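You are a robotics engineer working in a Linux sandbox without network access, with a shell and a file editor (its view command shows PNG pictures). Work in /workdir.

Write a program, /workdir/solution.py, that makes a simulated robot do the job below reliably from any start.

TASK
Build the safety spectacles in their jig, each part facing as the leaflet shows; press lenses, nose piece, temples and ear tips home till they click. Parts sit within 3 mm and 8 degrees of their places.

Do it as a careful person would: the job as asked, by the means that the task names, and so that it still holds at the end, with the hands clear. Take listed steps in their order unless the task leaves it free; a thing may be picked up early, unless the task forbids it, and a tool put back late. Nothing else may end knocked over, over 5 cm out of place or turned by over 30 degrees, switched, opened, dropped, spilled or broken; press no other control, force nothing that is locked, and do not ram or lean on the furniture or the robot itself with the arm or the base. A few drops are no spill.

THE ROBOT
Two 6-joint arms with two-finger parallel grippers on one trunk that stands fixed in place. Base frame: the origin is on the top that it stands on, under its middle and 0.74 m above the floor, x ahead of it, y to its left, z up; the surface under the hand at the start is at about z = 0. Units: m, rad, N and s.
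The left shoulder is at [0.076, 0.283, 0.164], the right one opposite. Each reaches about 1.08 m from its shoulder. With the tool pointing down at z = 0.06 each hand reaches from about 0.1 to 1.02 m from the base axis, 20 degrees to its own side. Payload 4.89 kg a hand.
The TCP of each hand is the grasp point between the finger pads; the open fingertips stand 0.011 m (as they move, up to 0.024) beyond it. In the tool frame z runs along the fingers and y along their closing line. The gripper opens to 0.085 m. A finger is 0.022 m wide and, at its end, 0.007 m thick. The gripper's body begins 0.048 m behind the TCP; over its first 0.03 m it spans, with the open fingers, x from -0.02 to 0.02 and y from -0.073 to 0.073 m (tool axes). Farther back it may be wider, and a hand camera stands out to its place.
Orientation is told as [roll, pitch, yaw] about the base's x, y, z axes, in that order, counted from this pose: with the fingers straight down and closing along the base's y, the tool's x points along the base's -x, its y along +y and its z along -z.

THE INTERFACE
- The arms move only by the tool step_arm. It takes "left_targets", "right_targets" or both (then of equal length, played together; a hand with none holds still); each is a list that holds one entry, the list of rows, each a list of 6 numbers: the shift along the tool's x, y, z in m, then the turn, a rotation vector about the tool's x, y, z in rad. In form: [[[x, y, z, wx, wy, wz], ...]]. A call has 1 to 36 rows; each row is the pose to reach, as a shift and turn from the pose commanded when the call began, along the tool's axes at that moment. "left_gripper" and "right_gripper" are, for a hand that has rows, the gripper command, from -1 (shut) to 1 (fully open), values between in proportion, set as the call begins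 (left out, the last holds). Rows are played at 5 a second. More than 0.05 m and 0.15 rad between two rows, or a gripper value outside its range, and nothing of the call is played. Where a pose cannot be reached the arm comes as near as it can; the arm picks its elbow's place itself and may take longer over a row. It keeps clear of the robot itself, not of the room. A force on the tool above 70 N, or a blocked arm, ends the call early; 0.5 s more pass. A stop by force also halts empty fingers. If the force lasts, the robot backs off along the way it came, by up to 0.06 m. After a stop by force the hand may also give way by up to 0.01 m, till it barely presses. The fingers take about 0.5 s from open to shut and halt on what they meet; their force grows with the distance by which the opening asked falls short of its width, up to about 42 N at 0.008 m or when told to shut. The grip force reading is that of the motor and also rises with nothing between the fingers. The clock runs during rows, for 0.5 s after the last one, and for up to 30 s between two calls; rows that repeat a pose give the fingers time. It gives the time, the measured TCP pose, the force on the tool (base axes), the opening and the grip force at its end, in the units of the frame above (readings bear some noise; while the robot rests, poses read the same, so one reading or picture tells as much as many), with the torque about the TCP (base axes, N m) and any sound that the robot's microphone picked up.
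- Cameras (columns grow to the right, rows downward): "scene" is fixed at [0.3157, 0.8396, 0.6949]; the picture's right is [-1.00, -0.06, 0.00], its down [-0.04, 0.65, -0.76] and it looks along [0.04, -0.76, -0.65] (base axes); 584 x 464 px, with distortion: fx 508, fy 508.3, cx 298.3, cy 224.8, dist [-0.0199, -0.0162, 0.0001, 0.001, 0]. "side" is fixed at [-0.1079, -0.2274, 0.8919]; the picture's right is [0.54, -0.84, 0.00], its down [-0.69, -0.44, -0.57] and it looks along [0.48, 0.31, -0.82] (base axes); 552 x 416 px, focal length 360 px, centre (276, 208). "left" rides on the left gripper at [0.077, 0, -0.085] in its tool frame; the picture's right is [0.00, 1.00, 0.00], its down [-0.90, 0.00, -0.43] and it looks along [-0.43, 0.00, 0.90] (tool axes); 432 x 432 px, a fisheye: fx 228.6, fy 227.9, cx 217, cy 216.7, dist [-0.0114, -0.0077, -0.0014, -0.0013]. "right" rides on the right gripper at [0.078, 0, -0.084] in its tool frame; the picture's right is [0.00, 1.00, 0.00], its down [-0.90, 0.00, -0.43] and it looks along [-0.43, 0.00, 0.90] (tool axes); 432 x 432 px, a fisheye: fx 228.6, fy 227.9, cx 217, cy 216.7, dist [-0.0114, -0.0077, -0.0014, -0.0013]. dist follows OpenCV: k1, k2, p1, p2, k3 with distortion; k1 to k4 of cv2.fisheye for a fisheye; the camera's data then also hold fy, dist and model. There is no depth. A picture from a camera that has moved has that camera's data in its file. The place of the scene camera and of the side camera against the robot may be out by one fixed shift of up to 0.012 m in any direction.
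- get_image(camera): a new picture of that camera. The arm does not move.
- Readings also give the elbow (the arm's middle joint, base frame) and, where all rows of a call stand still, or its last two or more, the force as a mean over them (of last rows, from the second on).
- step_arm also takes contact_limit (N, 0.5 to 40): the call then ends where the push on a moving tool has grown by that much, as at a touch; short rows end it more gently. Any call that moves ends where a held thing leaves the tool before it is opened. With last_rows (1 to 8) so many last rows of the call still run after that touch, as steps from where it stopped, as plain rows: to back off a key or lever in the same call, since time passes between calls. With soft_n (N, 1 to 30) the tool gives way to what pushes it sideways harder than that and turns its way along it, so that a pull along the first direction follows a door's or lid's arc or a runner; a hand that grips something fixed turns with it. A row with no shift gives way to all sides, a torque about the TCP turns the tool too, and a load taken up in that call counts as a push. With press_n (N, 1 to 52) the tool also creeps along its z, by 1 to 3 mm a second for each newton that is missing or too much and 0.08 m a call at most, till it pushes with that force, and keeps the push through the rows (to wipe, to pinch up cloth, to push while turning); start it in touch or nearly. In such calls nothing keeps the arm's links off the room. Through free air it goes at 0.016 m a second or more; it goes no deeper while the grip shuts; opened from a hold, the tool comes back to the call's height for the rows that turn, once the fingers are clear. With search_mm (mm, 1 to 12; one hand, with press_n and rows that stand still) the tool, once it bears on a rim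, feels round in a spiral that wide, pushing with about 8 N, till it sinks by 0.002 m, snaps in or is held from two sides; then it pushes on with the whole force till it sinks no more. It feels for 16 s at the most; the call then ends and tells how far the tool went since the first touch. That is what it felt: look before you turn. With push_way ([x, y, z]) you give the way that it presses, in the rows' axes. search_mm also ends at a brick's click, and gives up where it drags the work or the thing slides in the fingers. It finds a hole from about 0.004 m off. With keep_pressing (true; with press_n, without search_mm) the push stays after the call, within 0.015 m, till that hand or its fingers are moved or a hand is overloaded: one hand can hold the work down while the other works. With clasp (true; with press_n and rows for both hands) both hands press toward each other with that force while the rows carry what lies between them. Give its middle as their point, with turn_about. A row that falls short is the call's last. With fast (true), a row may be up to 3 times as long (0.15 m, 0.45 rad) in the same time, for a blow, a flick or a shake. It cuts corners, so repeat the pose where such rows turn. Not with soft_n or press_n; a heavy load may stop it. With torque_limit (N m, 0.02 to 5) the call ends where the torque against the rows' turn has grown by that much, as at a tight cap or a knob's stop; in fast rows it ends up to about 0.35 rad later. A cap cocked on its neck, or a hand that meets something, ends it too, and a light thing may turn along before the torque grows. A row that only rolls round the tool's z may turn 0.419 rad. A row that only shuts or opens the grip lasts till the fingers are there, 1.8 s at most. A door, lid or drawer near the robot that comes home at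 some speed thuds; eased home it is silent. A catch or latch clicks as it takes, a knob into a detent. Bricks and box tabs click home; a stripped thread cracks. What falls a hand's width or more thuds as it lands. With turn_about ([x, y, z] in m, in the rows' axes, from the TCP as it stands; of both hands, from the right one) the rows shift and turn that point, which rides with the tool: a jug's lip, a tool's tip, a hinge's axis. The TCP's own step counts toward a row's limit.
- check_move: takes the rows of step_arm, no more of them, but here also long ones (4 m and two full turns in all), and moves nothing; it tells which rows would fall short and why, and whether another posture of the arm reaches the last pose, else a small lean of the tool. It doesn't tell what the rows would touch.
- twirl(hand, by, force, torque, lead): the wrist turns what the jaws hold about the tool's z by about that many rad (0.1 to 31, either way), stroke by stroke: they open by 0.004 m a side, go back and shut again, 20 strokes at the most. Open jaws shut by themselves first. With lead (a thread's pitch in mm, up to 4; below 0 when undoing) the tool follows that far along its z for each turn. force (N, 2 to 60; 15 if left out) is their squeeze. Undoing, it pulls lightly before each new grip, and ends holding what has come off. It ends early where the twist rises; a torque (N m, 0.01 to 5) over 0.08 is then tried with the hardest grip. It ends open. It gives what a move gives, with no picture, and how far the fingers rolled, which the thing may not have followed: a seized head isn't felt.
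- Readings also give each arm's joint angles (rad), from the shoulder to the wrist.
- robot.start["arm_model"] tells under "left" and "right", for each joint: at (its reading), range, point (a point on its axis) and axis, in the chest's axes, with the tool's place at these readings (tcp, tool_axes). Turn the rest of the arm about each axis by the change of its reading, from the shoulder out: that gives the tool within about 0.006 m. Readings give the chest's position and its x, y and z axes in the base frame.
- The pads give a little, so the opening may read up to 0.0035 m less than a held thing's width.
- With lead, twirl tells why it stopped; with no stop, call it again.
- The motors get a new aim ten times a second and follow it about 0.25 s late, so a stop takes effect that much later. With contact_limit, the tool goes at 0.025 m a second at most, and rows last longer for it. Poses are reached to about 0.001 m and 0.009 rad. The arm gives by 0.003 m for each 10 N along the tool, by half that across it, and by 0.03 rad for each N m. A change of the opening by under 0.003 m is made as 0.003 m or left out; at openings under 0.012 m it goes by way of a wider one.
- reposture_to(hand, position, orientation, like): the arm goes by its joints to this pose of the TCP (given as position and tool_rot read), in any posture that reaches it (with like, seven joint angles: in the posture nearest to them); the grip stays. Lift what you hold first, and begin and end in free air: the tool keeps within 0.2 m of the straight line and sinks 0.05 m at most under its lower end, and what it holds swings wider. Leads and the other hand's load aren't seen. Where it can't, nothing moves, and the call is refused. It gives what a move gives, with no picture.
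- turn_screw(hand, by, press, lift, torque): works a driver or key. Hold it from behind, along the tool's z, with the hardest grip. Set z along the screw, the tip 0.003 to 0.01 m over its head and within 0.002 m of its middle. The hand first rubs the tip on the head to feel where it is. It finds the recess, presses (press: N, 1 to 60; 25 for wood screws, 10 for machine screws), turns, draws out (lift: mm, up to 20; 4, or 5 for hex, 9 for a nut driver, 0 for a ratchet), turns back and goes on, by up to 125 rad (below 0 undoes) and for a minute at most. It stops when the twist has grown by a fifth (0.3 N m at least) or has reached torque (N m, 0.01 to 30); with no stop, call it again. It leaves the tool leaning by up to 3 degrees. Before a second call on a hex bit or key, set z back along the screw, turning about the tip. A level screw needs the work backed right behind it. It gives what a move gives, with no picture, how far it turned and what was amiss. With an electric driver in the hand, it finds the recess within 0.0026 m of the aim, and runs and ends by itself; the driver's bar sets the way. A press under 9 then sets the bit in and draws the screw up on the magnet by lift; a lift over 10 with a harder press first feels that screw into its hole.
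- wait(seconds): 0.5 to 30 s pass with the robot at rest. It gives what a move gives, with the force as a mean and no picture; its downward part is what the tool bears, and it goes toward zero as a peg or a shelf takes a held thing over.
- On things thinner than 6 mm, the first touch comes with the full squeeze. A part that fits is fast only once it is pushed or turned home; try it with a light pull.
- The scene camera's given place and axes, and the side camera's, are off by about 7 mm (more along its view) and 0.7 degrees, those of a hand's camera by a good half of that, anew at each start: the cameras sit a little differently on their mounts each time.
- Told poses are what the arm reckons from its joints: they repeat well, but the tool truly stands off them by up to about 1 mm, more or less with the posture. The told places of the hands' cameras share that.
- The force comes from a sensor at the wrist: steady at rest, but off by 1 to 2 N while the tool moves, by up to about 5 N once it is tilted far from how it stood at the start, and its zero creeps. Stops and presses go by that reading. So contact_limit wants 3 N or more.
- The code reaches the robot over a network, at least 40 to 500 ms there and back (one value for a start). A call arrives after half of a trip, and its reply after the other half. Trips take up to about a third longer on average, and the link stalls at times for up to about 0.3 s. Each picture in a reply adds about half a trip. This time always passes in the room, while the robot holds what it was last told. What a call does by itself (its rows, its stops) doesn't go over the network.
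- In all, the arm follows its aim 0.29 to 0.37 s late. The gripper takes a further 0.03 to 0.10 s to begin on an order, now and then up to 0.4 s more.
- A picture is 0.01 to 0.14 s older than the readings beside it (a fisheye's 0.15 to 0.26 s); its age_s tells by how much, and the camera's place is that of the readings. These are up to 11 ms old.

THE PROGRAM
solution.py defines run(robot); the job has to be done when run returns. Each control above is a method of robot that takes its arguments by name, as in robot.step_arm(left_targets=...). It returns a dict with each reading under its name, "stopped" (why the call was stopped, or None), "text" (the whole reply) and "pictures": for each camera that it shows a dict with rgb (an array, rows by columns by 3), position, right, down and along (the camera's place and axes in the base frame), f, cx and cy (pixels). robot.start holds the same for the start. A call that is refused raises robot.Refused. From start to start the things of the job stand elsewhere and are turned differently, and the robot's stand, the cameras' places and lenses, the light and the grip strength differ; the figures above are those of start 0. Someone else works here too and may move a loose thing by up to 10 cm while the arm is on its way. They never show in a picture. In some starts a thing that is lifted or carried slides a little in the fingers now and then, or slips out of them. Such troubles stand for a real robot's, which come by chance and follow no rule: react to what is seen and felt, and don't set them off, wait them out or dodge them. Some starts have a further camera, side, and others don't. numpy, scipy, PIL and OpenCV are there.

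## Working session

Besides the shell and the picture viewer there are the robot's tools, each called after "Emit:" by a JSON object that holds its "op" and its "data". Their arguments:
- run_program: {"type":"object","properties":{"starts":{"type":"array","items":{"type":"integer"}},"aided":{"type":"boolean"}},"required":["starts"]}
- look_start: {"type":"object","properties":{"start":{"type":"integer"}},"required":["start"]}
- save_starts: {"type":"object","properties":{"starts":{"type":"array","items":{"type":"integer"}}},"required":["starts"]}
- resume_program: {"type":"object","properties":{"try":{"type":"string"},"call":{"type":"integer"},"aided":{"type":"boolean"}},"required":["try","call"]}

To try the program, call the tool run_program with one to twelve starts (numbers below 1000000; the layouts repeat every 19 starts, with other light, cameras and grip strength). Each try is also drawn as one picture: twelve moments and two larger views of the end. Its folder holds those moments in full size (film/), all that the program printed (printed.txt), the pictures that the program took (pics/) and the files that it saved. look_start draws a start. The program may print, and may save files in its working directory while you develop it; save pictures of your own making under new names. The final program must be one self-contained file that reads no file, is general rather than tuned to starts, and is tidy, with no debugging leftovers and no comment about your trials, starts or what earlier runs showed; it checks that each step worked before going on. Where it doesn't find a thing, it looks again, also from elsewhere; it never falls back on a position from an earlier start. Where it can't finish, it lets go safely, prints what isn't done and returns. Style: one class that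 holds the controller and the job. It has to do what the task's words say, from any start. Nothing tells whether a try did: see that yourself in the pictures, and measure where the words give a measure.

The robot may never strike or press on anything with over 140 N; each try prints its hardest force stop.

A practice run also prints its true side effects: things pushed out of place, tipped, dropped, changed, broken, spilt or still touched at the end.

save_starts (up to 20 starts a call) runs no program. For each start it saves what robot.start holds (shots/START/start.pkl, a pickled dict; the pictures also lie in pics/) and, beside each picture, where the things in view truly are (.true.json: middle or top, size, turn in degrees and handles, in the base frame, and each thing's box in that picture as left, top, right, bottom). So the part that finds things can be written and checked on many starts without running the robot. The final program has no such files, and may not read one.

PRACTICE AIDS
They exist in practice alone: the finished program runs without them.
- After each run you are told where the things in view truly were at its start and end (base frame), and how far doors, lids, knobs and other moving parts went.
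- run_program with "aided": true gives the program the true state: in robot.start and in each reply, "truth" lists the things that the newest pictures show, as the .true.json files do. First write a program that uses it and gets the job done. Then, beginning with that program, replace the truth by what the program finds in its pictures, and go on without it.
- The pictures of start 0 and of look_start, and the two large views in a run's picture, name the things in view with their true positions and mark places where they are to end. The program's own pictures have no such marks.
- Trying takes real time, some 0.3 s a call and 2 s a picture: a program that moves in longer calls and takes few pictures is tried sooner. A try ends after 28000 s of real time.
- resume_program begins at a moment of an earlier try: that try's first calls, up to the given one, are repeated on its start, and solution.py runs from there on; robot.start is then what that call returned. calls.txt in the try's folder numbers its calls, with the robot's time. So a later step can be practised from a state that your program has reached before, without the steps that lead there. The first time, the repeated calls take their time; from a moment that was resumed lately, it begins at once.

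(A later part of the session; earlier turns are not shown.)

```bash
cd /workdir; head -c 29000 src/30_vision.py
```

```text
# ---------------------------------------------------------------- pictures

def ramp(value, zero, one):
    return np.clip((value - zero) / (one - zero), 0, 1).astype(np.float32)


def colour_maps(rgb):
    """How well each pixel fits each colour of the job, with the green mat as the reference."""
    red, green, blue = np.log(cv2.GaussianBlur(rgb, (0, 0), 0.5) + 4).transpose(2, 0, 1)
    mat = (green - red > 0.4) & (green - blue > 0.05) & (green > 3.5)
    level = np.median(green)
    if mat.sum() > 2000:
        level = np.median(green[mat])
        red = red - np.clip(np.median((red - green)[mat]) + 0.68, -0.08, 0.08)
        blue = blue - np.clip(np.median((blue - green)[mat]) + 0.18, -0.08, 0.08)
    redder, greener = red - green - 0.45 * (green - blue), green - (red + blue) / 2
    maps = {"blue": ramp(blue - np.maximum(red, green), 0.12, 0.32),
            "orange": ramp(red - green, 0.15, 0.38) * ramp(redder, -0.15, 0.0),
            "amber": ramp(green - blue, 0.4, 0.8) * ramp(red - green, -0.15, 0.0) * ramp(redder, 0.1, -0.05),
            "solid": np.maximum(ramp(greener, 0.33, 0.2), ramp(red - green, -0.4, -0.25)),
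            "cool": cv2.medianBlur(cv2.GaussianBlur(1.3 * blue - 0.3 * red - green, (0, 0), 0.6), 3),
            "green": cv2.GaussianBlur(greener, (0, 0), 0.6), "light": green - level}
    maps["deep amber"] = maps["amber"] * ramp(green - blue, 0.6, 1.6)
    maps["striped"] = np.minimum(maps["blue"] + maps["orange"], 1)
    return maps


def pixels(view, points):
    """Where points, given in a hand camera's own axes, show in its fisheye picture."""
    radius = np.hypot(points[..., 0], points[..., 1]) + 1e-12
    angle = np.arctan2(radius, points[..., 2])
    a2, k = np.minimum(angle * angle, 1.7), view.dist
    bent = angle * (1 + a2 * (k[0] + a2 * (k[1] + a2 * (k[2] + a2 * k[3]))))
    return points[..., :2] * (bent / radius)[..., None] * view.focal + view.centre


def sample(image, uv):
    """The image's values at the pixels uv; zero outside it."""
    flat = uv.reshape(-1, 2).astype(np.float32)
    grid = np.concatenate([flat, np.zeros((256 - len(flat) % 256, 2), np.float32)])
    values = cv2.remap(image, grid.reshape(-1, 256, 2), None, cv2.INTER_LINEAR)
    return values.reshape(len(grid), -1)[:len(flat)].reshape(uv.shape[:-1] + image.shape[2:])


def outline(view, shape, T, spacing=2.0):
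    """Points on the outline of a shape whose pose in the camera's axes is T.

    Gives for each point the two corners it lies between, its share of the way, and the outward
    direction in the picture.
    """
    corners = apply(T, np.concatenate(shape))
    sight = corners.mean(0) / norm(corners.mean(0))
    right = np.cross([0.0, 1.0, 0.0], sight)
    right /= norm(right)
    depth = np.maximum(corners @ sight, 0.35 * norm(corners, axis=1))
    fine = 2.0
    flat = corners @ np.array([right, np.cross(sight, right)]).T / depth[:, None]
    flat = ((flat - flat.min(0)) * view.focal[0] * fine + 8).astype(np.float32)
    filled = np.zeros(flat.max(0).astype(int)[::-1] + 9, np.uint8)
    first, second, count = [], [], 0
    for piece in shape:
        hull = cv2.convexHull(flat[count:count + len(piece)], returnPoints=False)[:, 0] + count
        cv2.fillConvexPoly(filled, (flat[hull] * 16).astype(np.int32), 1, shift=4)
        first.append(hull)
        second.append(np.roll(hull, -1))
        count += len(piece)
    first, second = np.concatenate(first), np.concatenate(second)
    sides = flat[second] - flat[first]
    lengths = norm(sides, axis=1) + 1e-9
    ends = np.cumsum(lengths)
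    at = np.arange(0.5 * spacing * fine, ends[-1] - 1e-3, spacing * fine)
    side = np.searchsorted(ends, at)
    share = (1 - (ends[side] - at) / lengths[side])[:, None]
    first, second = first[side], second[side]
    outward = sides[side][:, ::-1] * [1, -1] / lengths[side, None]
    beyond = np.rint(flat[first] + share * sides[side] + 1.5 * fine * outward).astype(int)
    free = filled[beyond[:, 1], beyond[:, 0]] == 0
    first, second, share = first[free], second[free], share[free]
    way = corners[second] - corners[first]
    points = corners[first] + share * way
    tangent = pixels(view, points + 1e-3 * way) - pixels(view, points)
    return first, second, share, tangent[:, ::-1] * [1, -1] / (norm(tangent, axis=1)[:, None] + 1e-15)


def find_edges(view, likeness, uv, outward, reach):
    """How far along outward from uv a coloured area ends, in pixels, and how clearly (0 to 1)."""
    steps = np.arange(-reach - 3, reach + 3.01, 0.5)
    line = uv[:, None] + steps[None, :, None] * outward[:, None]
    total = np.cumsum(sample(likeness, line), axis=1)
    middle = np.arange(6, len(steps) - 6)
    drop = (total[:, middle - 1] - total[:, middle - 6] - total[:, middle + 5] + total[:, middle]) / 5
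    best = np.argmax(drop * (1 - 0.4 * (steps[middle] / reach) ** 2), axis=1)
    offset, clear = steps[middle][best], drop[np.arange(len(uv)), best]
    near = np.arange(-2.25, 2.3, 0.5)
    for _ in range(2):
        line = uv[:, None] + (offset[:, None] + near)[..., None] * outward[:, None]
        colour = sample(view.rgb, line)
        inner, outer = colour[:, :2].mean(1), colour[:, -2:].mean(1)
        contrast = ((inner - outer) ** 2).sum(1)
        cover = ((colour - outer[:, None]) * (inner - outer)[:, None]).sum(2) / (contrast[:, None] + 1e-6)
        offset = offset + np.clip(0.5 * cover[:, 1:-1].sum(1) - 2.0, -1, 1) * contrast / (contrast + 60)
    seen = sample(view.open, line).min(1) > 0.99
    return offset, np.clip(2.5 * clear - 0.4, 0, 1) * contrast / (contrast + 100) * seen, seen


def hidden(eye, points, boxes):
    """Which of the points have one of the boxes between them and the eye."""
    behind = np.zeros(len(points), bool)
    if not boxes or not len(points):
        return behind
    poses, half, extent = packed(boxes)
    low, high = np.minimum(points.min(0), eye), np.maximum(points.max(0), eye)
    near = ((poses[:, :3, 3] + extent > low) & (poses[:, :3, 3] - extent < high)).all(1)
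    way = (points - eye).T.astype(np.float32)
    short = 1 - 0.002 / norm(way, axis=0)
    for T, size in zip(poses[near], half[near]):
        start, pace = (eye - T[:3, 3]) @ T[:3, :3], 1 / (T[:3, :3].T.astype(np.float32) @ way + 1e-9)
        middle, span = -start.astype(np.float32)[:, None] * pace, size.astype(np.float32)[:, None] * np.abs(pace)
        enter, leave = (middle - span).max(0), (middle + span).min(0)
        behind |= (enter < leave) & (leave > 0) & (enter < short)
    return behind


def freedom(T, spread, about=None):
    """The ways in which the pose T may be off, a column each.

    The spread is three mm and three degrees, along and round the axes of the pose about.
    """
    about = pose(T[:3, 3]) if about is None else about
    axes = about[:3, :3]
    ways = np.block([[axes, np.cross(axes.T, T[:3, 3] - about[:3, 3]).T], [np.zeros((3, 3)), axes]])
    return ways * np.concatenate([np.array(spread[:3]) * MM, np.radians(spread[3:])])


def edge_terms(view, camera, shape, colour, T, boxes, reach):
    """For each visible point of an outline: how it moves with the thing and with the camera,
    how far off the edge in the picture is, and how clear that edge is."""
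    local = inverse(camera) @ T
    facing = local[:3, 2] @ local[:3, 3] / norm(local[:3, 3])
    if colour == "amber" and abs(facing) > 0.75:
        # Seen at a glancing angle, the wall of a lens is pale: only its nearer face shows.
        shape, colour = [np.split(shape[0], 2)[int(facing < 0)] * (0.983, 0.976, 1)], "deep amber"
    corners = np.concatenate(shape)
    first, second, share, outward = outline(view, shape, local)
    points = apply(local, corners[first] + share * (corners[second] - corners[first]))
    uv, placed = pixels(view, points), apply(camera, points)
    offset, weight, seen = find_edges(view, view.maps[colour], uv, outward, reach)
    seen &= ~hidden(camera[:3, 3], placed, boxes)
    slope = np.column_stack([((pixels(view, points + step) - uv) * outward).sum(1) / 1e-5
                             for step in 1e-5 * np.eye(3)])
    outer = slope @ camera[:3, :3].T
    return np.column_stack([outer, np.cross(placed - T[:3, 3], outer), -slope, -np.cross(points, slope),
                            offset, weight])[seen]


def fit(shape, colour, T, views, ways, boxes=(), reaches=(6, 4, 2, 2), mount_spread=0.0):
    """Moves a shape in the given ways till its outline lies on the colour's edges in all views.

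    With mount_spread, the camera's seat on the hand is found as well. The support is the share of
    the visible outline that has an edge under it, and count the number of its points.
    """
    start, moved = T, np.zeros(12)
    ways = np.block([[ways, np.zeros((6, 6))], [np.zeros((6, 6)), np.eye(6) * mount_spread]])
    for reach in reaches:
        mount = twist((ways @ moved)[6:])
        terms = np.concatenate([edge_terms(view, view.camera @ mount, shape, colour, T, boxes, reach)
                                for view in views])
        slopes, offset, clear = terms[:, :12] @ ways, terms[:, 12], terms[:, 13]
        step = np.zeros(12)
        for scale in (0.6, 0.4, 0.25, 0.25, 0.25):
            weight = clear / (1 + ((slopes @ step - offset) / (scale * reach)) ** 2)
            normal = slopes.T @ (slopes * weight[:, None]) + np.eye(12)
            step = np.linalg.solve(normal, slopes.T @ (weight * offset) - moved)
        moved = moved + step
        T = nudge(start, (ways @ moved)[:6])
    support = (np.minimum(2 * clear, 1) * ramp(np.abs(slopes @ step - offset), 1.5, 0.5)).sum()
    return SimpleNamespace(pose=T, mount=twist((ways @ moved)[6:]), count=len(terms),
                           support=support / max(len(terms), 12))


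def project(view, points):
    return pixels(view, apply(inverse(view.camera), points))


def sight_lines(view, uv):
    """The directions, in the camera's own axes, in which the pixels uv look."""
    flat = (uv - view.centre) / view.focal
    bent = norm(flat, axis=-1, keepdims=True) + 1e-12
    angle, k = bent, view.dist
    for _ in range(3):
        angle = bent / (1 + sum(k[n] * angle ** (2 * n + 2) for n in range(4)))
    return np.concatenate([flat / bent * np.sin(angle), np.cos(angle)], axis=-1)


def silhouette(view, shape, T):
    """The pixels that a shape covers."""
    image = np.zeros(view.open.shape, np.uint8)
    local = inverse(view.camera) @ T
    for piece in shape:
        points = apply(local, piece)
        if np.ptp(piece, axis=0).max() > 0.08:
            points = np.linspace(points[:, None], points[None], 9).reshape(-1, 3)
            points = points[points[:, 2] > 0.3 * norm(points, axis=1)]
            if len(points) < 3:
                continue
        cv2.fillConvexPoly(image, cv2.convexHull(np.rint(pixels(view, points) * 16).astype(np.int32)), 1, shift=4)
    return image


def lattice(low, high, step):
    return np.stack(np.meshgrid(*(np.arange(a, b + 1e-9, step) for a, b in zip(low, high)), indexing="ij"), -1)


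def votes(views, colour, points, boxes=(), radius=0.0005):
    """The mean fit of a colour within a radius of points, over the views that show them, and their number."""
    total = 0
    for view in views:
        width = 1 + int(np.ceil(2 * radius * view.focal[0] / view.camera[2, 3]))
        image = cv2.dilate(view.maps[colour] * view.open, np.ones((width, width), np.uint8))
        vote = sample(np.dstack([image * view.open, view.open]), project(view, points))
        total = total + (vote * ~hidden(view.camera[:3, 3], points, boxes)[:, None] if boxes else vote)
    return total[..., 0] / (total[..., 1] + 1e-6), total[..., 1]


def match_flat(views, colour, height, patches, yaws, taken=()):
    """The best place on the table for a pattern of (x0, x1, y0, y1 in mm, weight) patches."""
    step = 0.003
    points = lattice((*TABLE[0], height), (*TABLE[1], height), step)[:, :, 0]
    share, count = votes(views, colour, points, radius=0)
    field = ((2 * share - 1) * np.minimum(count, 1)).astype(np.float32)
    for T, half in taken:
        field[(np.abs(apply(inverse(T), points))[..., :2] < half[:2] + 0.004).all(-1)] = -0.3
    size = np.ceil(max(np.hypot(*np.abs(patch[:4]).reshape(2, 2).max(1)) for patch in patches) * MM / step) * step
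    around = lattice((-size, -size, 0), (size, size, 0), step)[:, :, 0]
    best = (-np.inf, None)
    for yaw in yaws:
        x, y = np.moveaxis(apply(turn("z", -yaw), around)[..., :2] / MM, -1, 0)
        pattern = np.zeros(x.shape, np.float32)
        for x0, x1, y0, y1, weight in patches:
            pattern[(x0 <= x) & (x <= x1) & (y0 <= y) & (y <= y1)] = weight
        score = cv2.filter2D(field, -1, pattern / np.abs(pattern).sum(), borderType=cv2.BORDER_CONSTANT)
        if score.max() > best[0]:
            best = score.max(), pose(points.reshape(-1, 3)[score.argmax()] * [1, 1, 0]) @ turn("z", yaw)
    return best


def make_view(picture, balls):
    """A picture with its camera's data; balls fill the robot as it stood."""
    left, _, right = np.linalg.svd(np.array([picture[axis] for axis in ("right", "down", "along")], float).T)
    rgb = np.asarray(picture["rgb"], np.float32)
    return SimpleNamespace(
        rgb=rgb, maps=colour_maps(rgb), balls=balls, told=pose(picture["position"], left @ right),
        focal=np.array([picture["f"], picture["fy"]]), centre=np.array([picture["cx"], picture["cy"]]),
        dist=np.array(picture["dist"]))


def seat_view(view, mount):
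    """Gives a view its true place and marks the pixels that the robot leaves open."""
    view.camera = view.told @ mount
    mask = np.zeros(view.rgb.shape[:2], np.uint8)
    cv2.circle(mask, tuple(np.rint(view.centre).astype(int)), int(1.02 * view.focal[0]), 1, -1)
    centres = apply(inverse(view.camera), view.balls[:, :3])
    distance, radius = norm(centres, axis=1), view.balls[:, 3]
    shown = (distance > radius + 0.02) & (centres[:, 2] > 0.2 * distance)
    sizes = 1.1 * view.focal[0] * np.arcsin(radius[shown] / distance[shown]) + 1.5
    for (u, v), size in zip(16 * pixels(view, centres[shown]), 16 * sizes):
        cv2.circle(mask, (int(u), int(v)), int(size), 0, -1, shift=4)
    view.open = mask.astype(np.float32)
    return view


def in_jig(T):
    """The frame's pose T, laid level at the jig's height."""
    return shift(T[0, 3], T[1, 3], JIG_HEIGHT) @ turn("z", heading(T))


def find_frame(views):
    rims = [(-71, 71, -21, 21, 1), (-55, -11, -14, 14, -0.5), (11, 55, -14, 14, -0.5), (-7, 7, -21, 1, -0.5),
            (-72, -62, -21, 0, -0.5), (62, 72, -21, 0, -0.5)]
    return in_jig(match_flat(views, "blue", 0.03, [(-80, 80, -30, 30, -0.3)] + rims, range(-180, 180, 6))[1])


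def find_leaflet(views):
    edge = [(-240, 240, -18, 30, -1), (-210, 210, 0, 30, 1)]
    return match_flat(views, "solid", 0.0, edge, range(-130, -49, 3))[1] @ turn("x", -27)


def find_plate(views, taken):
    return match_flat(views, "solid", 0.011, [(-100, 100, -85, 85, -2), (-85, 85, -70, 70, 1)],
                      range(0, 180, 4), taken)


def cover(view, things, margin):
    """The pixels that things cover, and those up to margin pixels from them."""
    image = np.zeros(view.open.shape, np.uint8)
    for thing in things:
        image |= silhouette(view, SHAPES[thing.kind], thing.pose)
    return grown(image, margin)


def grown(image, margin):
    return cv2.dilate(image, np.ones((2 * margin + 1,) * 2, np.uint8))


def shade_view(view, plates):
    """Adds the colour of the smoked shields: cooler than whatever surface lies behind them, and not bright."""
    cool, green, light = (view.maps[name] for name in ("cool", "green", "light"))
    behind = np.zeros(cool.shape, np.uint8)
    for plate in sorted(plates, key=lambda plate: -norm((plate.pose - view.camera)[:3, 3])):
        for piece, surface in zip(SHAPES[plate.kind], SURFACES[plate.kind]):
            behind[silhouette(view, [piece], plate.pose) > 0] = surface
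    excess = np.ones_like(cool)
    for surface, (usual, slope) in enumerate(COOLNESS):
        over, own = cool - usual - slope * light, (behind == surface).astype(np.uint8)
        if (own * view.open).sum() > 1500:
            over -= np.clip(np.median(over[own * view.open > 0]), -0.03, 0.03)
        possible = grown(own, 2) | (green > 0.15) * (surface == 0)
        excess = np.where(possible, np.minimum(excess, over), excess)
    smoke = (ramp(excess - 0.3 * np.maximum(green - 0.25, 0), 0.025, 0.06) * ramp(light - excess, 0.45, 0.25)
             * ramp(grown(cool, 2), 0.5, 0.3))
    closed = cv2.morphologyEx(smoke, cv2.MORPH_CLOSE, cv2.getStructuringElement(cv2.MORPH_ELLIPSE, (21, 21)))
    view.maps["smoke"] = np.where((light > 0.3) & (green < 0.15) & (behind == 0), closed, smoke)


def without(view, colour, explained, blanked):
    """A copy of a view in which explained things have lost a colour and blanked ones don't count."""
    copy = SimpleNamespace(**vars(view))
    copy.maps = view.maps | {colour: view.maps[colour] * (1 - cover(view, explained, 2))}
    copy.open = view.open * (1 - cover(view, blanked, 3))
    return copy


def within(points, boxes, margin):
    inside = np.zeros(len(points), bool)
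    for T, half in boxes:
        inside |= (np.abs(apply(inverse(T), points)) < half + margin).all(1)
    return inside


def lumps(views, colour, low, high, step, boxes):
    """The groups of points in space that have a colour in the views and lie outside the boxes."""
    grid = lattice(low, np.add(high, step), step)
    points = grid.reshape(-1, 3)
    rough = votes(views, colour, grid[::3, ::3, ::3] + step, radius=2 * step)[0] > 0.3
    likely = np.flatnonzero(rough[np.ix_(*(np.arange(size) // 3 for size in grid.shape[:3]))])
    likely = likely[votes(views, colour, points[likely])[0] > 0.3]
    likely = likely[~within(points[likely], boxes, 0.002)]
    share, count = votes(views, colour, points[likely], boxes)
    filled = np.zeros(len(points), bool)
    filled[likely] = share * count > np.maximum(0.65 * count, min(1.4, 0.65 * len(views)))
    labels = ndimage.label(filled.reshape(grid.shape[:3]), np.ones((3, 3, 3)))[0].ravel()
    sizes = np.bincount(labels, minlength=1)[1:]
    return [points[labels == label] for label in np.argsort(-sizes)[:80] + 1 if sizes[label - 1] * step ** 3 > 1.5e-7]


def patch(view, colour, lump, step, boxes):
    """The pixels of a colour that belong to a lump, and those near it in which it could be seen."""
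    uv = np.rint(project(view, lump)).astype(int)
    uv = uv[((uv >= 0) & (uv < view.open.shape[::-1])).all(1)]
    near = np.zeros(view.open.shape, np.uint8)
    near[uv[:, 1], uv[:, 0]] = 1
    distance = norm(lump.mean(0) - view.camera[:3, 3])
    away = cv2.distanceTransform(1 - near, cv2.DIST_L2, 3) * distance / view.focal[0]
    shown = (away < 0.03) & (view.open > 0)
    lines = sight_lines(view, np.argwhere(shown)[:, ::-1]) @ view.camera[:3, :3].T
    stop = np.minimum(distance, (view.camera[2, 3] - np.percentile(lump[:, 2], 30)) / np.maximum(-lines[:, 2], 0.05))
    shown[shown] = ~hidden(view.camera[:3, 3], view.camera[:3, 3] + lines * stop[:, None], boxes)
    return view.maps[colour] * (away < 1.6 * step) * shown, shown


def grazing_planes(view, area, shown):
    """Planes through the camera that touch a patch of pixels from all sides, as (normal, offset)."""
    labels = ndimage.label(area > 0.5)[0]
    sizes = np.bincount(labels[labels > 0], minlength=1)
    uv = np.argwhere((sizes > 0.15 * sizes.max())[labels])[:, ::-1]
    if len(uv) < 8:
        return np.zeros((0, 4))
    lines = sight_lines(view, uv) @ view.camera[:3, :3].T
    sight, *across = np.linalg.svd(lines.mean(0)[None])[2]
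    sight = sight * np.sign(sight @ lines[0])
    angle = np.arange(20) * np.pi / 10
    sides = np.column_stack([np.cos(angle), np.sin(angle)]) @ across
    extent = lines @ sides.T / (lines @ sight)[:, None]
    normals = sides - (extent.max(0) + 0.3 / view.focal[0])[:, None] * sight
    u, v = uv[extent.argmax(0)].T
    normals = normals[cv2.erode(shown.astype(np.uint8), np.ones((5, 5), np.uint8))[v, u] > 0]
    return np.column_stack([normals, normals @ view.camera[:3, 3]])


def wedge_in(corners, planes, turns):
    """For each rotation, the place at which the corners touch the planes best, and the misfit."""
    normals = planes[:, :3]
    wanted = planes[:, 3] - np.concatenate([(normals @ some @ corners.T).max(2)
                                            for some in np.array_split(turns, len(turns) // 500 + 1)])
    solve = np.linalg.pinv(normals).T
    places = wanted @ solve
    for _ in range(3):
        places += np.clip(wanted - places @ normals.T, -0.0015, 0.0015) @ solve
    return places, np.log1p(((wanted - places @ normals.T) / 0.0015) ** 2).mean(1)


def likely_poses(kind, planes):
    """Distinct poses in which a part fits between grazing planes: resting ones, then any."""
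    corners = np.concatenate(SHAPES[kind])
    corners = corners[ConvexHull(corners).vertices]
    random = np.random.default_rng(0)
    resting = np.array([(turn("z", yaw) @ rest)[:3, :3] for rest in RESTS[kind] for yaw in range(0, 360, 5)])
    free = Rotation.random(3000, random_state=random).as_matrix()
    for spread in (0.1, 0.04):
        best = free[np.argsort(wedge_in(corners, planes, free)[1])[:150]]
        free = Rotation.from_rotvec(random.normal(0, spread, (1500, 3))).as_matrix() @ np.repeat(best, 10, 0)
    found = []
    for turns in (resting, free):
        places, misfit = wedge_in(corners, planes, turns)
        for _ in range(5):
            best = misfit.argmin()
            found.append(pose(places[best], turns[best]))
            misfit[np.einsum("nij,ij->n", turns, turns[best]) > 2.75] = np.inf
    return found


def overlap(shape, T, views, patches):
    """The share that a shape's pixels and a lump's pixels have in common."""
    both = either = 1e-6
    for view, (area, shown) in zip(views, patches):
        covered = area[(silhouette(view, shape, T) > 0) & shown]
        scale = norm(T[:3, 3] - view.camera[:3, 3])
        both += scale * covered.sum()
        either += scale * (len(covered) + area.sum() - covered.sum())
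    return both / either


def rest_angle(kind, T):
    """Degrees from the nearest of a part's resting poses, and that pose's index."""
    angles = np.degrees(np.arccos(np.clip([rest[2, :3] @ T[2, :3] for rest in RESTS[kind]], -1, 1)))
    return angles.min(), angles.argmin()


def centre(kind, T):
    corners = np.concatenate(SHAPES[kind])
    return apply(T, (corners.min(0) + corners.max(0)) / 2)


def distinct(kind, found):
    """Scored poses of a part, best first, without those that lie on a better one."""
    found = sorted(found, key=lambda one: -one[0])
    return [(score, T) for rank, (score, T) in enumerate(found)
            if all(norm(centre(kind, T) - centre(kind, better)) > 0.012 for _, better in found[:rank])]


def recognise(kind, lump, step, views, boxes, stands):
    """The pose of a part that explains a lump best, with a score from 0 to 1.

    Stands are poses in which a fixture could be holding it, each with a bonus to its score.
    """
    shape, colour = SHAPES[kind], COLOURS[kind]
    patches = [patch(view, colour, lump, step, boxes) for view in views]
    planes = np.concatenate([grazing_planes(view, *one) for view, one in zip(views, patches)])
    if len(planes) < 16 or np.linalg.svd(planes[:, :3])[1][-1] < 0.3:
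        return 0.0, None
    areas = np.array([area.sum() for area, _ in patches])
    best = [views[index] for index in np.argsort(-areas)[:8] if areas[index] > 8]

    def merit(T):
        sunk = ramp(-apply(T, np.concatenate(shape))[:, 2].min(), 0.003, 0.01)
        angle, rest = rest_angle(kind, T)
        return overlap(shape, T, views, patches) + (0.04 if rest else 0.08) * ramp(angle, 20, 5) - 0.3 * sunk

    guesses = [(T, (2, 2, 0.5, 0.5, 0.5, 1), bonus) for T, bonus in stands
               if norm(centre(kind, T) - lump.mean(0)) < 0.03]
    guesses += [(T, (3, 3, 3, 6, 6, 6), 0.0) for T in sorted(likely_poses(kind, planes), key=merit)[-4:]]
    results = []
    for T, spread, bonus in guesses:
        found = fit(shape, colour, T, best, freedom(T, spread, pose(centre(kind, T))), boxes, (4, 3, 2))
        results.append((0.6 * merit(found.pose) + 0.4 * found.support + bonus, found.pose))
    return max(results, key=lambda result: result[0])


def find_sleeve(views, T, boxes):
    """A score and a pose for a shield on the temple at T, from the stretch in which the temple's blue is hidden."""
    heights = np.arange(0, 116) * MM
    axis = np.column_stack([0 * heights, np.interp(heights, (0.03, 0.088), (-0.001, 0.0025)), heights])
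    share, count = votes(views, "blue", apply(T, axis), boxes)
    covered = np.where(count > 0.5, 1 - 2 * share, 0)
    scores = [covered[low + 2:low + 18].mean() - covered[low + 26:low + 36].mean() - 0.004 * low for low in range(80)]
    return max(scores) / 2, T @ shift(z=heights[np.argmax(scores)])


def warmth(views, T):
    """How much redder than blue the top of a plate at T is."""
    points = apply(T, lattice((-0.07, -0.06, 0.012), (0.07, 0.06, 0.012), 0.01).reshape(-1, 3))
    colours = np.concatenate([sample(view.rgb, project(view, points))[sample(view.open, project(view, points)) > 0.9]
                              for view in views])
    return np.median(np.log((colours[:, 0] + 4) / (colours[:, 2] + 4)))


def find_clutter(views):
    """Boxes round whatever is left standing on the mat in the views."""
    grid = lattice((*TABLE[0], 0.008), (*TABLE[1], 0.2), 0.012)
    share, count = votes(views, "solid", grid, radius=0)
    filled = np.cumprod((share > 0.8) & (count > 1.5), axis=2).sum(2)
    boxes = []
    for i, j in itertools.product(range(0, filled.shape[0], 3), range(0, filled.shape[1], 3)):
        tile = filled[i:i + 3, j:j + 3]
        if (tile > 0).sum() > 1:
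            cells = grid[i:i + 3, j:j + 3, 0][tile > 0]
            low, high = cells.min(0) - 0.008, cells.max(0) + (0.008, 0.008, 0.012 * tile.max())
            boxes.append((pose((low + high) / 2), (high - low) / 2))
    return boxes
```

```bash
cd /workdir; tail -c +29001 src/30_vision.py; sed -n 1,400p src/40_robot.py | head -c 27000
```

```text
# ---------------------------------------------------------------- the robot and its job

class SpectacleBuilder:
    """Finds the parts with the hand cameras and builds them into the frame, one by one.

    A step that goes wrong raises RuntimeError; build then looks at the table again and repeats it.
    """

    def __init__(self, robot):
        self.robot, self.reading = robot, robot.start
        chest = np.array(robot.start["chest position"])
        self.arms = {hand: arm_build(robot.start["arm_model"][hand], chest) for hand in HANDS}
        self.aims = {hand: self.tool(hand) for hand in HANDS}
        self.openings = {hand: WIDEST for hand in HANDS}
        self.mounts = {hand: np.eye(4) for hand in HANDS}
        self.things, self.frame, self.jig, self.held = [], None, None, None
        self.clutter = solids(np.eye(4), [block(300, 900, -900, 900, 0, 268)])
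        self.refused, self.mirages = [], []
        self.snapped, self.surveys, self.random = False, 0, np.random.default_rng(0)

    # ------------------------------------------------------------ moving

    def tool(self, hand):
        axes = Rotation.from_euler("xyz", self.reading[hand + "_tool_rot"]).as_matrix()
        return pose(self.reading[hand + "_position"], axes) @ DOWN

    def force(self, hand):
        """The upward force on a tool."""
        return self.reading[hand + "_contact_force"][2]

    def rows(self, hand, poses):
        """Poses as the rows of a call, with turns that run on past half a turn."""
        rows = [untwist(inverse(self.aims[hand]) @ T) for T in poses]
        for before, row in zip(rows, rows[1:]):
            whole = 2 * np.pi * row[3:] / (norm(row[3:]) + 1e-12)
            row[3:] = min((row[3:] + count * whole for count in (0, -1, 1)), key=lambda one: norm(one - before[3:]))
        return {hand + "_targets": [[row.tolist() for row in rows]]}

    def play(self, hand, poses, **limits):
        """Plays poses as rows and tells whether they ran to their end without a stop."""
        for first in range(0, len(poses), 20):
            some = poses[first:first + 20]
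            self.reading = self.robot.step_arm(
                **self.rows(hand, some), **{hand + "_gripper": 2 * self.openings[hand] / WIDEST - 1}, **limits)
            for sound in re.findall(r"\b(snap|pop)\b", self.reading["text"]):
                self.snapped = sound == "snap"
            short = "out of reach" in self.reading["text"] and gap(self.tool(hand), some[-1])[0] > 0.003
            self.aims[hand] = self.tool(hand) if self.reading["stopped"] or short else some[-1]
            self.check_hold()
            if self.reading["stopped"]:
                return False
            if short:
                raise RuntimeError(f"the {hand} hand cannot get there")
        return True

    def check_hold(self):
        plan = self.held
        if plan and not self.snapped and (self.reading[plan.hand + "_width"] < 0.5 * plan.width
                                          or "left the tool" in (self.reading["stopped"] or "")):
            self.forget(plan.part)
            self.held = None
            raise RuntimeError(f"the {plan.part.kind} slipped out of the fingers")

    def move(self, hand, poses):
        """Plays poses in free air and checks that the tool arrives."""
        done = self.play(hand, poses + poses[-1:] * 2)
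        distance, angle = gap(self.tool(hand), poses[-1])
        if distance > 0.003:
            self.aims[hand] = self.tool(hand)
        if not done or distance > 0.015 or angle > 3:
            raise RuntimeError(f"the {hand} hand was held up on its way")

    def line(self, hand, T, stride=0.015):
        self.move(hand, straight(self.aims[hand], T, stride))

    def rise(self, hand, height, stride=0.01):
        self.line(hand, shift(z=height) @ self.aims[hand], stride)

    def feel(self, hand, T, stride, force=4):
        """Moves straight to T and tells whether a touch ended the move before."""
        return not self.play(hand, straight(self.aims[hand], T, stride) + [T], contact_limit=force)

    def descend(self, hand, T, height):
        """Goes from where the tool reads to a height over T; the way down takes up the joints' play."""
        self.aims[hand] = self.tool(hand)
        self.play(hand, straight(self.aims[hand], shift(z=height) @ T, 0.005))

    def set_fingers(self, hand, opening):
        if opening != self.openings[hand]:
            self.openings[hand] = opening
            self.play(hand, [self.aims[hand]] * 3)

    # ------------------------------------------------------------ keeping clear

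    def boxes(self, *skipped):
        """Boxes round all that is known to stand on the table."""
        return [box for thing in self.things if not any(thing is other for other in skipped)
                for box in solids(thing.pose, BULK[thing.kind])]

    def body(self, hand, T, opening):
        return np.concatenate([link_balls(posture(self.arms[hand], T).links), carry(T, hand_balls(opening))])

    def space(self, hand, *skipped, other_at=None):
        """What a hand has to keep clear of, with the other hand at other_at or where it is."""
        other = OTHER[hand]
        table = solids(np.eye(4), [block(-100, 1200, -1200, 1200, -100, 0)])
        return SimpleNamespace(
            hand=hand, pack=packed(table + TRUNK + self.clutter + self.boxes(*skipped)),
            other=self.body(other, self.aims[other] if other_at is None else other_at, self.openings[other]))

    def room(self, space, T, balls):
        """How much nearer to anything a hand's balls at T and its arm might be; below zero if too near."""
        arm = posture(self.arms[space.hand], T)
        if arm.room < 0 or any(hand == space.hand and norm((T - bad)[:3, 3]) < 0.012 and norm(T - bad) < 0.3
                               for hand, bad in self.refused):
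            return -0.05
        hand, wrist, upper = carry(T, balls), link_balls(arm.links[5:]), link_balls(arm.links[2:5])
        moving = np.concatenate([hand[hand[:, 3] > 0.005], wrist])
        return min(clearance(hand, space.pack), clearance(np.concatenate([wrist, upper]), space.pack) - 0.003,
                   apart(moving, link_balls(arm.links[:3])) - 0.028, clearance(moving, POLE_PACK) - 0.026,
                   apart(np.concatenate([moving, upper]), space.other) - 0.03, 0.2 * (arm.room - 0.04))

    def route(self, space, end, balls):
        """Poses that lead a hand to end, clear of everything and permitted by the robot, or None."""
        arm, start = self.arms[space.hand], self.aims[space.hand]
        ends = [(T[:3, 3], self.room(space, T, balls)) for T in (start, end)]

        def needed(T):
            return min([0.012] + [room - 0.001 + max(0.12, -12 * room) * max(0, norm(T[:3, 3] - place) - 0.02)
                                  for place, room in ends])

        def through(*stops):
            way = [stops[0]]
            for stop in stops[1:]:
                if max(gap(way[-1], stop)) > 1e-4:
                    way += swing(arm, way[-1], stop)[:-1] + [stop]
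            fine = [T for before, after in zip(way, way[1:]) for T in straight(before, after, 0.02)]
            clear = all(self.room(space, T, balls) >= needed(T) for first in (2, 0, 1, 3) for T in fine[first::4])
            return way if clear else None

        def ways():
            top = max(start[2, 3], end[2, 3])
            for height in (top, top + 0.04, top + 0.09, max(top, 0.26), max(top, 0.34)):
                yield through(start, *(shift(z=height - T[2, 3]) @ T for T in (start, end)), end)
            random, trees = self.random, ([[start]], [[end]])
            for side in (0, 1) * 100:
                branch = trees[side][-1 - int(len(trees[side]) * random.random() ** 2)]
                outward = (0.36, -0.15 * arm.side, 0.3) - branch[-1][:3, 3]
                step = [*(random.normal(0, 0.04, 3) + 0.6 * random.random() * outward),
                        *random.normal(0, 0.25, 3) * random.integers(2)]
                if leg := through(branch[-1], nudge(branch[-1], step)):
                    trees[side].append(branch + leg[1:])
                    other = min(trees[1 - side], key=lambda way: norm(way[-1] - leg[-1]) - 0.02 * len(way))
                    if link := through(leg[-1], other[-1]):
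                        yield (trees[side][-1] + link[1:] + other[-2::-1])[::1 - 2 * side]

        if ends[1][1] < -0.002:
            return None
        found = (way[1:] or [end] for way in ways() if way)
        return next((way for way in itertools.islice(found, 6) if self.permitted(space.hand, way)), None)

    def permitted(self, hand, poses):
        """Asks the robot whether it would play poses, and remembers the first that it would not."""
        poses = poses[::-1][::len(poses) // 37 + 1][::-1]
        refusal = re.search(r"row (\d+):", self.robot.check_move(**self.rows(hand, poses))["text"])
        if refusal:
            self.refused.append((hand, poses[int(refusal[1]) - 1]))
        return not refusal

    def travel(self, hand, T, required=True):
        """Takes a hand, with what it holds, to T by a clear way and tells whether there was one."""
        space, balls = self.space(hand), hand_balls(self.openings[hand])
        if self.held and self.held.hand == hand:
            points = apply(inverse(self.held.tool), skin(self.held.part.kind)[::5])
            balls = np.concatenate([hand_balls(self.held.width), np.pad(points, ((0, 0), (0, 1)))])
            space = self.space(hand, self.held.part)
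        way = self.route(space, T, balls)
        if way is None and required:
            raise RuntimeError(f"no clear way for the {hand} hand")
        if way is not None:
            self.move(hand, way)
        return way is not None

    def parking(self, hand, part=None):
        """Where a hand waits while the other one deals with a part."""
        near = part and norm((centre(part.kind, part.pose) - self.arms[hand].base)[:2]) < 0.33
        return (TUCKED if near else PARKED)[hand]

    def park(self, hand, part=None):
        T = self.parking(hand, part)
        if gap(self.aims[hand], T)[0] > 0.02 and not self.travel(hand, T, required=False):
            self.travel(OTHER[hand], PARKED[OTHER[hand]])
            self.travel(hand, T)

    # ------------------------------------------------------------ looking

    def look(self, hand):
        """A view from a hand's camera; fingers that hold a part are left to screens."""
        picture = self.robot.get_image(camera=hand)["pictures"][hand]
        balls = {side: self.body(side, self.tool(side), self.reading[side + "_width"]) for side in HANDS}
        if self.held:
            balls[self.held.hand] = balls[self.held.hand][balls[self.held.hand][:, 3] > 0.005]
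        view = make_view(picture, np.concatenate([TRUNK_BALLS, *balls.values()]))
        view.hand = hand
        self.settle([view])
        return view

    def screens(self, *skipped):
        """Boxes round all that may hide something from a camera."""
        fingers = solids(self.tool(self.held.hand), finger_blocks(self.held.width)) if self.held else []
        return self.boxes(*skipped) + TRUNK + fingers

    def settle(self, views):
        """Brings views into line with what is known of the cameras and the plates."""
        for view in views:
            seat_view(view, self.mounts[view.hand])
            shade_view(view, self.all_of("jig", "holder", "lens rest"))

    def all_of(self, *kinds, built=None):
        return [thing for thing in self.things if thing.kind in kinds and built in (None, thing.seat is not None)]

    def add(self, kind, T):
        self.things.append(SimpleNamespace(kind=kind, pose=T, seat=None, score=1.0))
        return self.things[-1]

    def forget(self, part):
        self.things = [thing for thing in self.things if thing is not part]

    def look_round(self, hand, thing, count, earlier=(), face=None, distance=0.13, slants=(12, 32, 50)):
        """Close views of a thing from well spread directions, by choice along the axis face."""
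        self.set_fingers(hand, WIDEST)
        space, balls, screens = self.space(hand), hand_balls(WIDEST), self.screens(thing)
        target, points = centre(thing.kind, thing.pose), skin(thing.kind)
        points = apply(thing.pose, points[::len(points) // 60])
        options, views = [], []
        for yaw, slant, farther in itertools.product(range(-180, 180, 30), slants, (0, 0.05, 0.11)):
            T = hand_pose(target, yaw, slant - 17)
            back = apply(turn("z", yaw) @ turn("y", -slant), (0, 0, 1.0))
            T[:3, 3] += back * (distance + farther) - T[:3, :3] @ CAMERA
            if self.room(space, T, balls) > 0.012:
                blocked = hidden(apply(T, CAMERA), points, screens).mean()
                facing = 0 if face is None else min(abs(back @ face), 0.6)
                options.append((T, back, facing - 5 * farther - 1.5 * blocked))
        seen_from = [view.camera[:3, 3] - target for view in earlier]

        def worth(option):
            T, back, merit = option
            novelty = min([1.1] + [np.arccos(np.clip(back @ way / norm(way), -1, 1)) for way in seen_from])
            rolls = [posture(self.arms[hand], one).joints[5] for one in (T, self.aims[hand])]
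            return merit + novelty - 0.05 * abs(rolls[0] - rolls[1])

        for _ in range(count + 6):
            if options and len(views) < count:
                T, back, _ = options.pop(int(np.argmax([worth(option) for option in options])))
                if self.travel(hand, T, required=False):
                    views.append(self.look(hand))
                    seen_from.append(back)
        return views

    def overview(self):
        """Views of the whole table from above by both hands, from other places each time."""
        views, aside = [], (0.0, 0.04, -0.04)[self.surveys % 3]
        self.surveys += 1
        for hand in sorted(HANDS, key=lambda hand: self.aims[hand][2, 3]):
            self.park(OTHER[hand])
            side = -self.arms[hand].side
            for x, y, yaw, lean in ((0.36, 0.36, 0, -15), (0.27, 0.1, -20, -5), (0.42, 0.1, -165, -8),
                                    (0.42, 0.3, -135, -12)):
                T = hand_pose((x + aside / 2, side * (y - aside), 0.3), side * (yaw + 400 * abs(aside)), lean)
                if self.travel(hand, T, required=False):
                    self.set_fingers(hand, WIDEST)
                    views.append(self.look(hand))
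        return views

    def calibrate(self, hand, views):
        """Finds how a camera sits on its hand, from its views of the frame."""
        views = [view for view in views if view.hand == hand]
        shape, T = SHAPES["frame"], self.frame.pose
        found = fit(shape, "blue", T, views, freedom(T, (15, 15, 0, 0, 0, 5)), (), (14, 10, 7, 5, 3, 2, 2),
                    [0.005, 0.005, 0.01, 0.01, 0.01, 0.01])
        self.note("calib", found, self.frame)
        if found.support < 0.4:
            raise RuntimeError(f"the {hand} camera does not see the frame clearly")
        self.mounts[hand] = self.mounts[hand] @ found.mount
        self.place_frame(found.pose)
        self.settle(views)

    def place_frame(self, T):
        self.frame.pose, self.jig.pose = T, T @ shift(z=-JIG_HEIGHT)
        for thing in self.things:
            if thing.seat is not None:
                thing.pose = T @ thing.seat

    def get_bearings(self):
        """Finds the frame, calibrates both cameras on it and takes stock of the table."""
        self.things = []
        views = self.overview()
        self.frame, self.jig = self.add("frame", np.eye(4)), self.add("jig", np.eye(4))
        for hand in HANDS:
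            own = [view for view in views if view.hand == hand]
            rough = find_frame(own)
            either = [fit(SHAPES["frame"], "blue", T, own, freedom(T, (20, 20, 10, 0, 0, 5)), (), (8, 5, 3))
                      for T in (rough, rough @ turn("z", 180))]
            self.frame.pose = in_jig(max(either, key=lambda found: found.support).pose)
            self.calibrate(hand, own)
        self.take_stock(views)
        for hand in HANDS[::-1]:
            self.park(OTHER[hand])
            views += self.look_round(hand, self.frame, 4, distance=0.125)
            self.calibrate(hand, views)
        self.take_stock(views)

    def take_stock(self, views):
        """Finds the leaflet, the plates, the loose parts and other obstacles in views of the table."""
        earlier = self.all_of(*HOLDS, built=False)
        self.things = [self.frame, self.jig] + self.all_of(*HOLDS, built=True)
        leaflet = self.add("leaflet", find_leaflet(views))
        taken = solids(self.jig.pose, BULK["jig"][:1])
        taken += solids(leaflet.pose @ turn("x", 27), [block(-220, 220, 0, 400, 0, 1)])
        plates = []
        for _ in range(3):
            score, T = find_plate(views, taken)
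            found = fit(SHAPES["holder"][:1], "solid", T, views, freedom(T, (5, 5, 0, 0, 0, 3)), self.boxes())
            plates.append((score + found.support, found.pose))
            taken += solids(T, BULK["holder"][:1])
        plates = [T for _, T in sorted(plates, key=lambda plate: -plate[0])[:2]]
        for kind, T in zip(("lens rest", "holder"), sorted(plates, key=lambda T: warmth(views, T))):
            self.add(kind, self.facing_on(T))
        self.settle(views)
        for kind in ("lens", "ear tip", "nose piece", "temple", "side shield"):
            wanted = sum(step == kind for step, _ in STEPS) - len(self.all_of(kind))
            if wanted:
                found = self.search(kind, views, (*TABLE[0], 0.002), TABLE[1], 0.004)
                found = distinct(kind, found + [(0.45, part.pose) for part in earlier if part.kind == kind])
                found = [(score - 0.3 * sum(step == kind and norm(centre(kind, T) - place) < 0.02
                                            for step, place in self.mirages), T) for score, T in found]
                for score, T in sorted(found, key=lambda one: -one[0])[:wanted]:
                    self.add(kind, T).score = score
        self.clutter = find_clutter([without(view, "solid", self.things, ()) for view in views]) + self.backdrop()

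    def backdrop(self):
        """A box over all that lies behind the leaflet, where the hands have nothing to do."""
        return solids(shift(x=self.all_of("leaflet")[0].pose[0, 3]), [block(190, 700, -900, 900, 0, 330)])

    def facing_on(self, T):
        """Of the two headings of a thing that looks alike from both ends, that nearer to the frame's."""
        return T if T[:3, 0] @ self.frame.pose[:3, 0] > 0 else T @ turn("z", 180)

    def sockets(self, kind):
        """The poses in which the holder keeps parts of a kind."""
        return [holder.pose @ socket for holder in self.all_of("holder") for socket in SOCKETS.get(kind, ())]

    def search(self, kind, views, low, high, step, skipped=None):
        """Scored poses, best first, at which the views show a part that is not known yet."""
        colour = COLOURS[kind]
        akin = [thing for thing in self.things if thing is not skipped and COLOURS.get(thing.kind) in AKIN[colour]]
        views = [without(view, colour, akin, self.all_of("leaflet")) for view in views]
        boxes = self.screens(skipped)
        sockets = self.sockets(kind)
        stands = [(T @ turn("z", yaw), bonus) for T in sockets for yaw, bonus in ((0, 0.1), (180, 0.05))]
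        stands += [(skipped.pose, 0.0)] if skipped else []

        def inside(T):
            return ((T[:2, 3] > low[:2]) & (T[:2, 3] < high[:2])).all()

        standing = [apply(T, skin(kind)[::4]) for T in sockets if inside(T)]
        likely = [lump for lump in lumps(views, colour, low, (*high[:2], TALLEST[kind]), step, boxes)
                  if np.ptp(lump, axis=0).max() < 0.05 + np.ptp(skin(kind), axis=0).max()
                  and (kind == "temple" or self.supported(kind, lump))
                  and all(norm((lump.mean(0) - arm.base)[:2]) > 0.1 for arm in self.arms.values())]
        found = [recognise(kind, lump, step, views, boxes, stands) for lump in likely[:16] + standing]
        if kind == "side shield":
            found += [find_sleeve(views, temple.pose, self.screens(skipped, temple))
                      for temple in self.all_of("temple", built=True) if inside(temple.pose)
                      and all(gap(temple.pose, other.pose)[0] > 0.01 for other in self.all_of(kind, built=True))]
        return distinct(kind, [(score, T) for score, T in found
                               if score > 0.3 and self.supported(kind, apply(T, skin(kind)))])

    def supported(self, kind, points):
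        """Whether a part's points reach down to the table or a fixture, or else hang on a temple."""
        temples = [box for temple in self.all_of("temple") for box in solids(temple.pose, BULK["temple"])]
        return points[:, 2].min() < 0.048 or kind != "temple" and within(points, temples, 0.006).any()

    def examine(self, hand, part):
        """Measures a loose part in close views, which it returns."""
        kind, middle, views = part.kind, centre(part.kind, part.pose), []
        face = part.pose[:3, 0] if kind in ("side shield", "temple", "ear tip") else None
        reach, distance = (0.075, 0.17) if kind == "temple" else (0.05, 0.13)
        for count in (3, 2):
            views += self.look_round(hand, part, count, views, face, distance)
            found = self.search(kind, views, (*(middle[:2] - reach), 0.001), middle + reach, 0.0025, part)
            found = [(score - 4 * norm(centre(kind, T) - middle), score, T) for score, T in found if score > 0.55]
            if found:
                _, part.score, part.pose = max(found, key=lambda one: one[0])
                self.refine(part, views)
                return views
        self.forget(part)
        self.mirages.append((kind, middle))
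```

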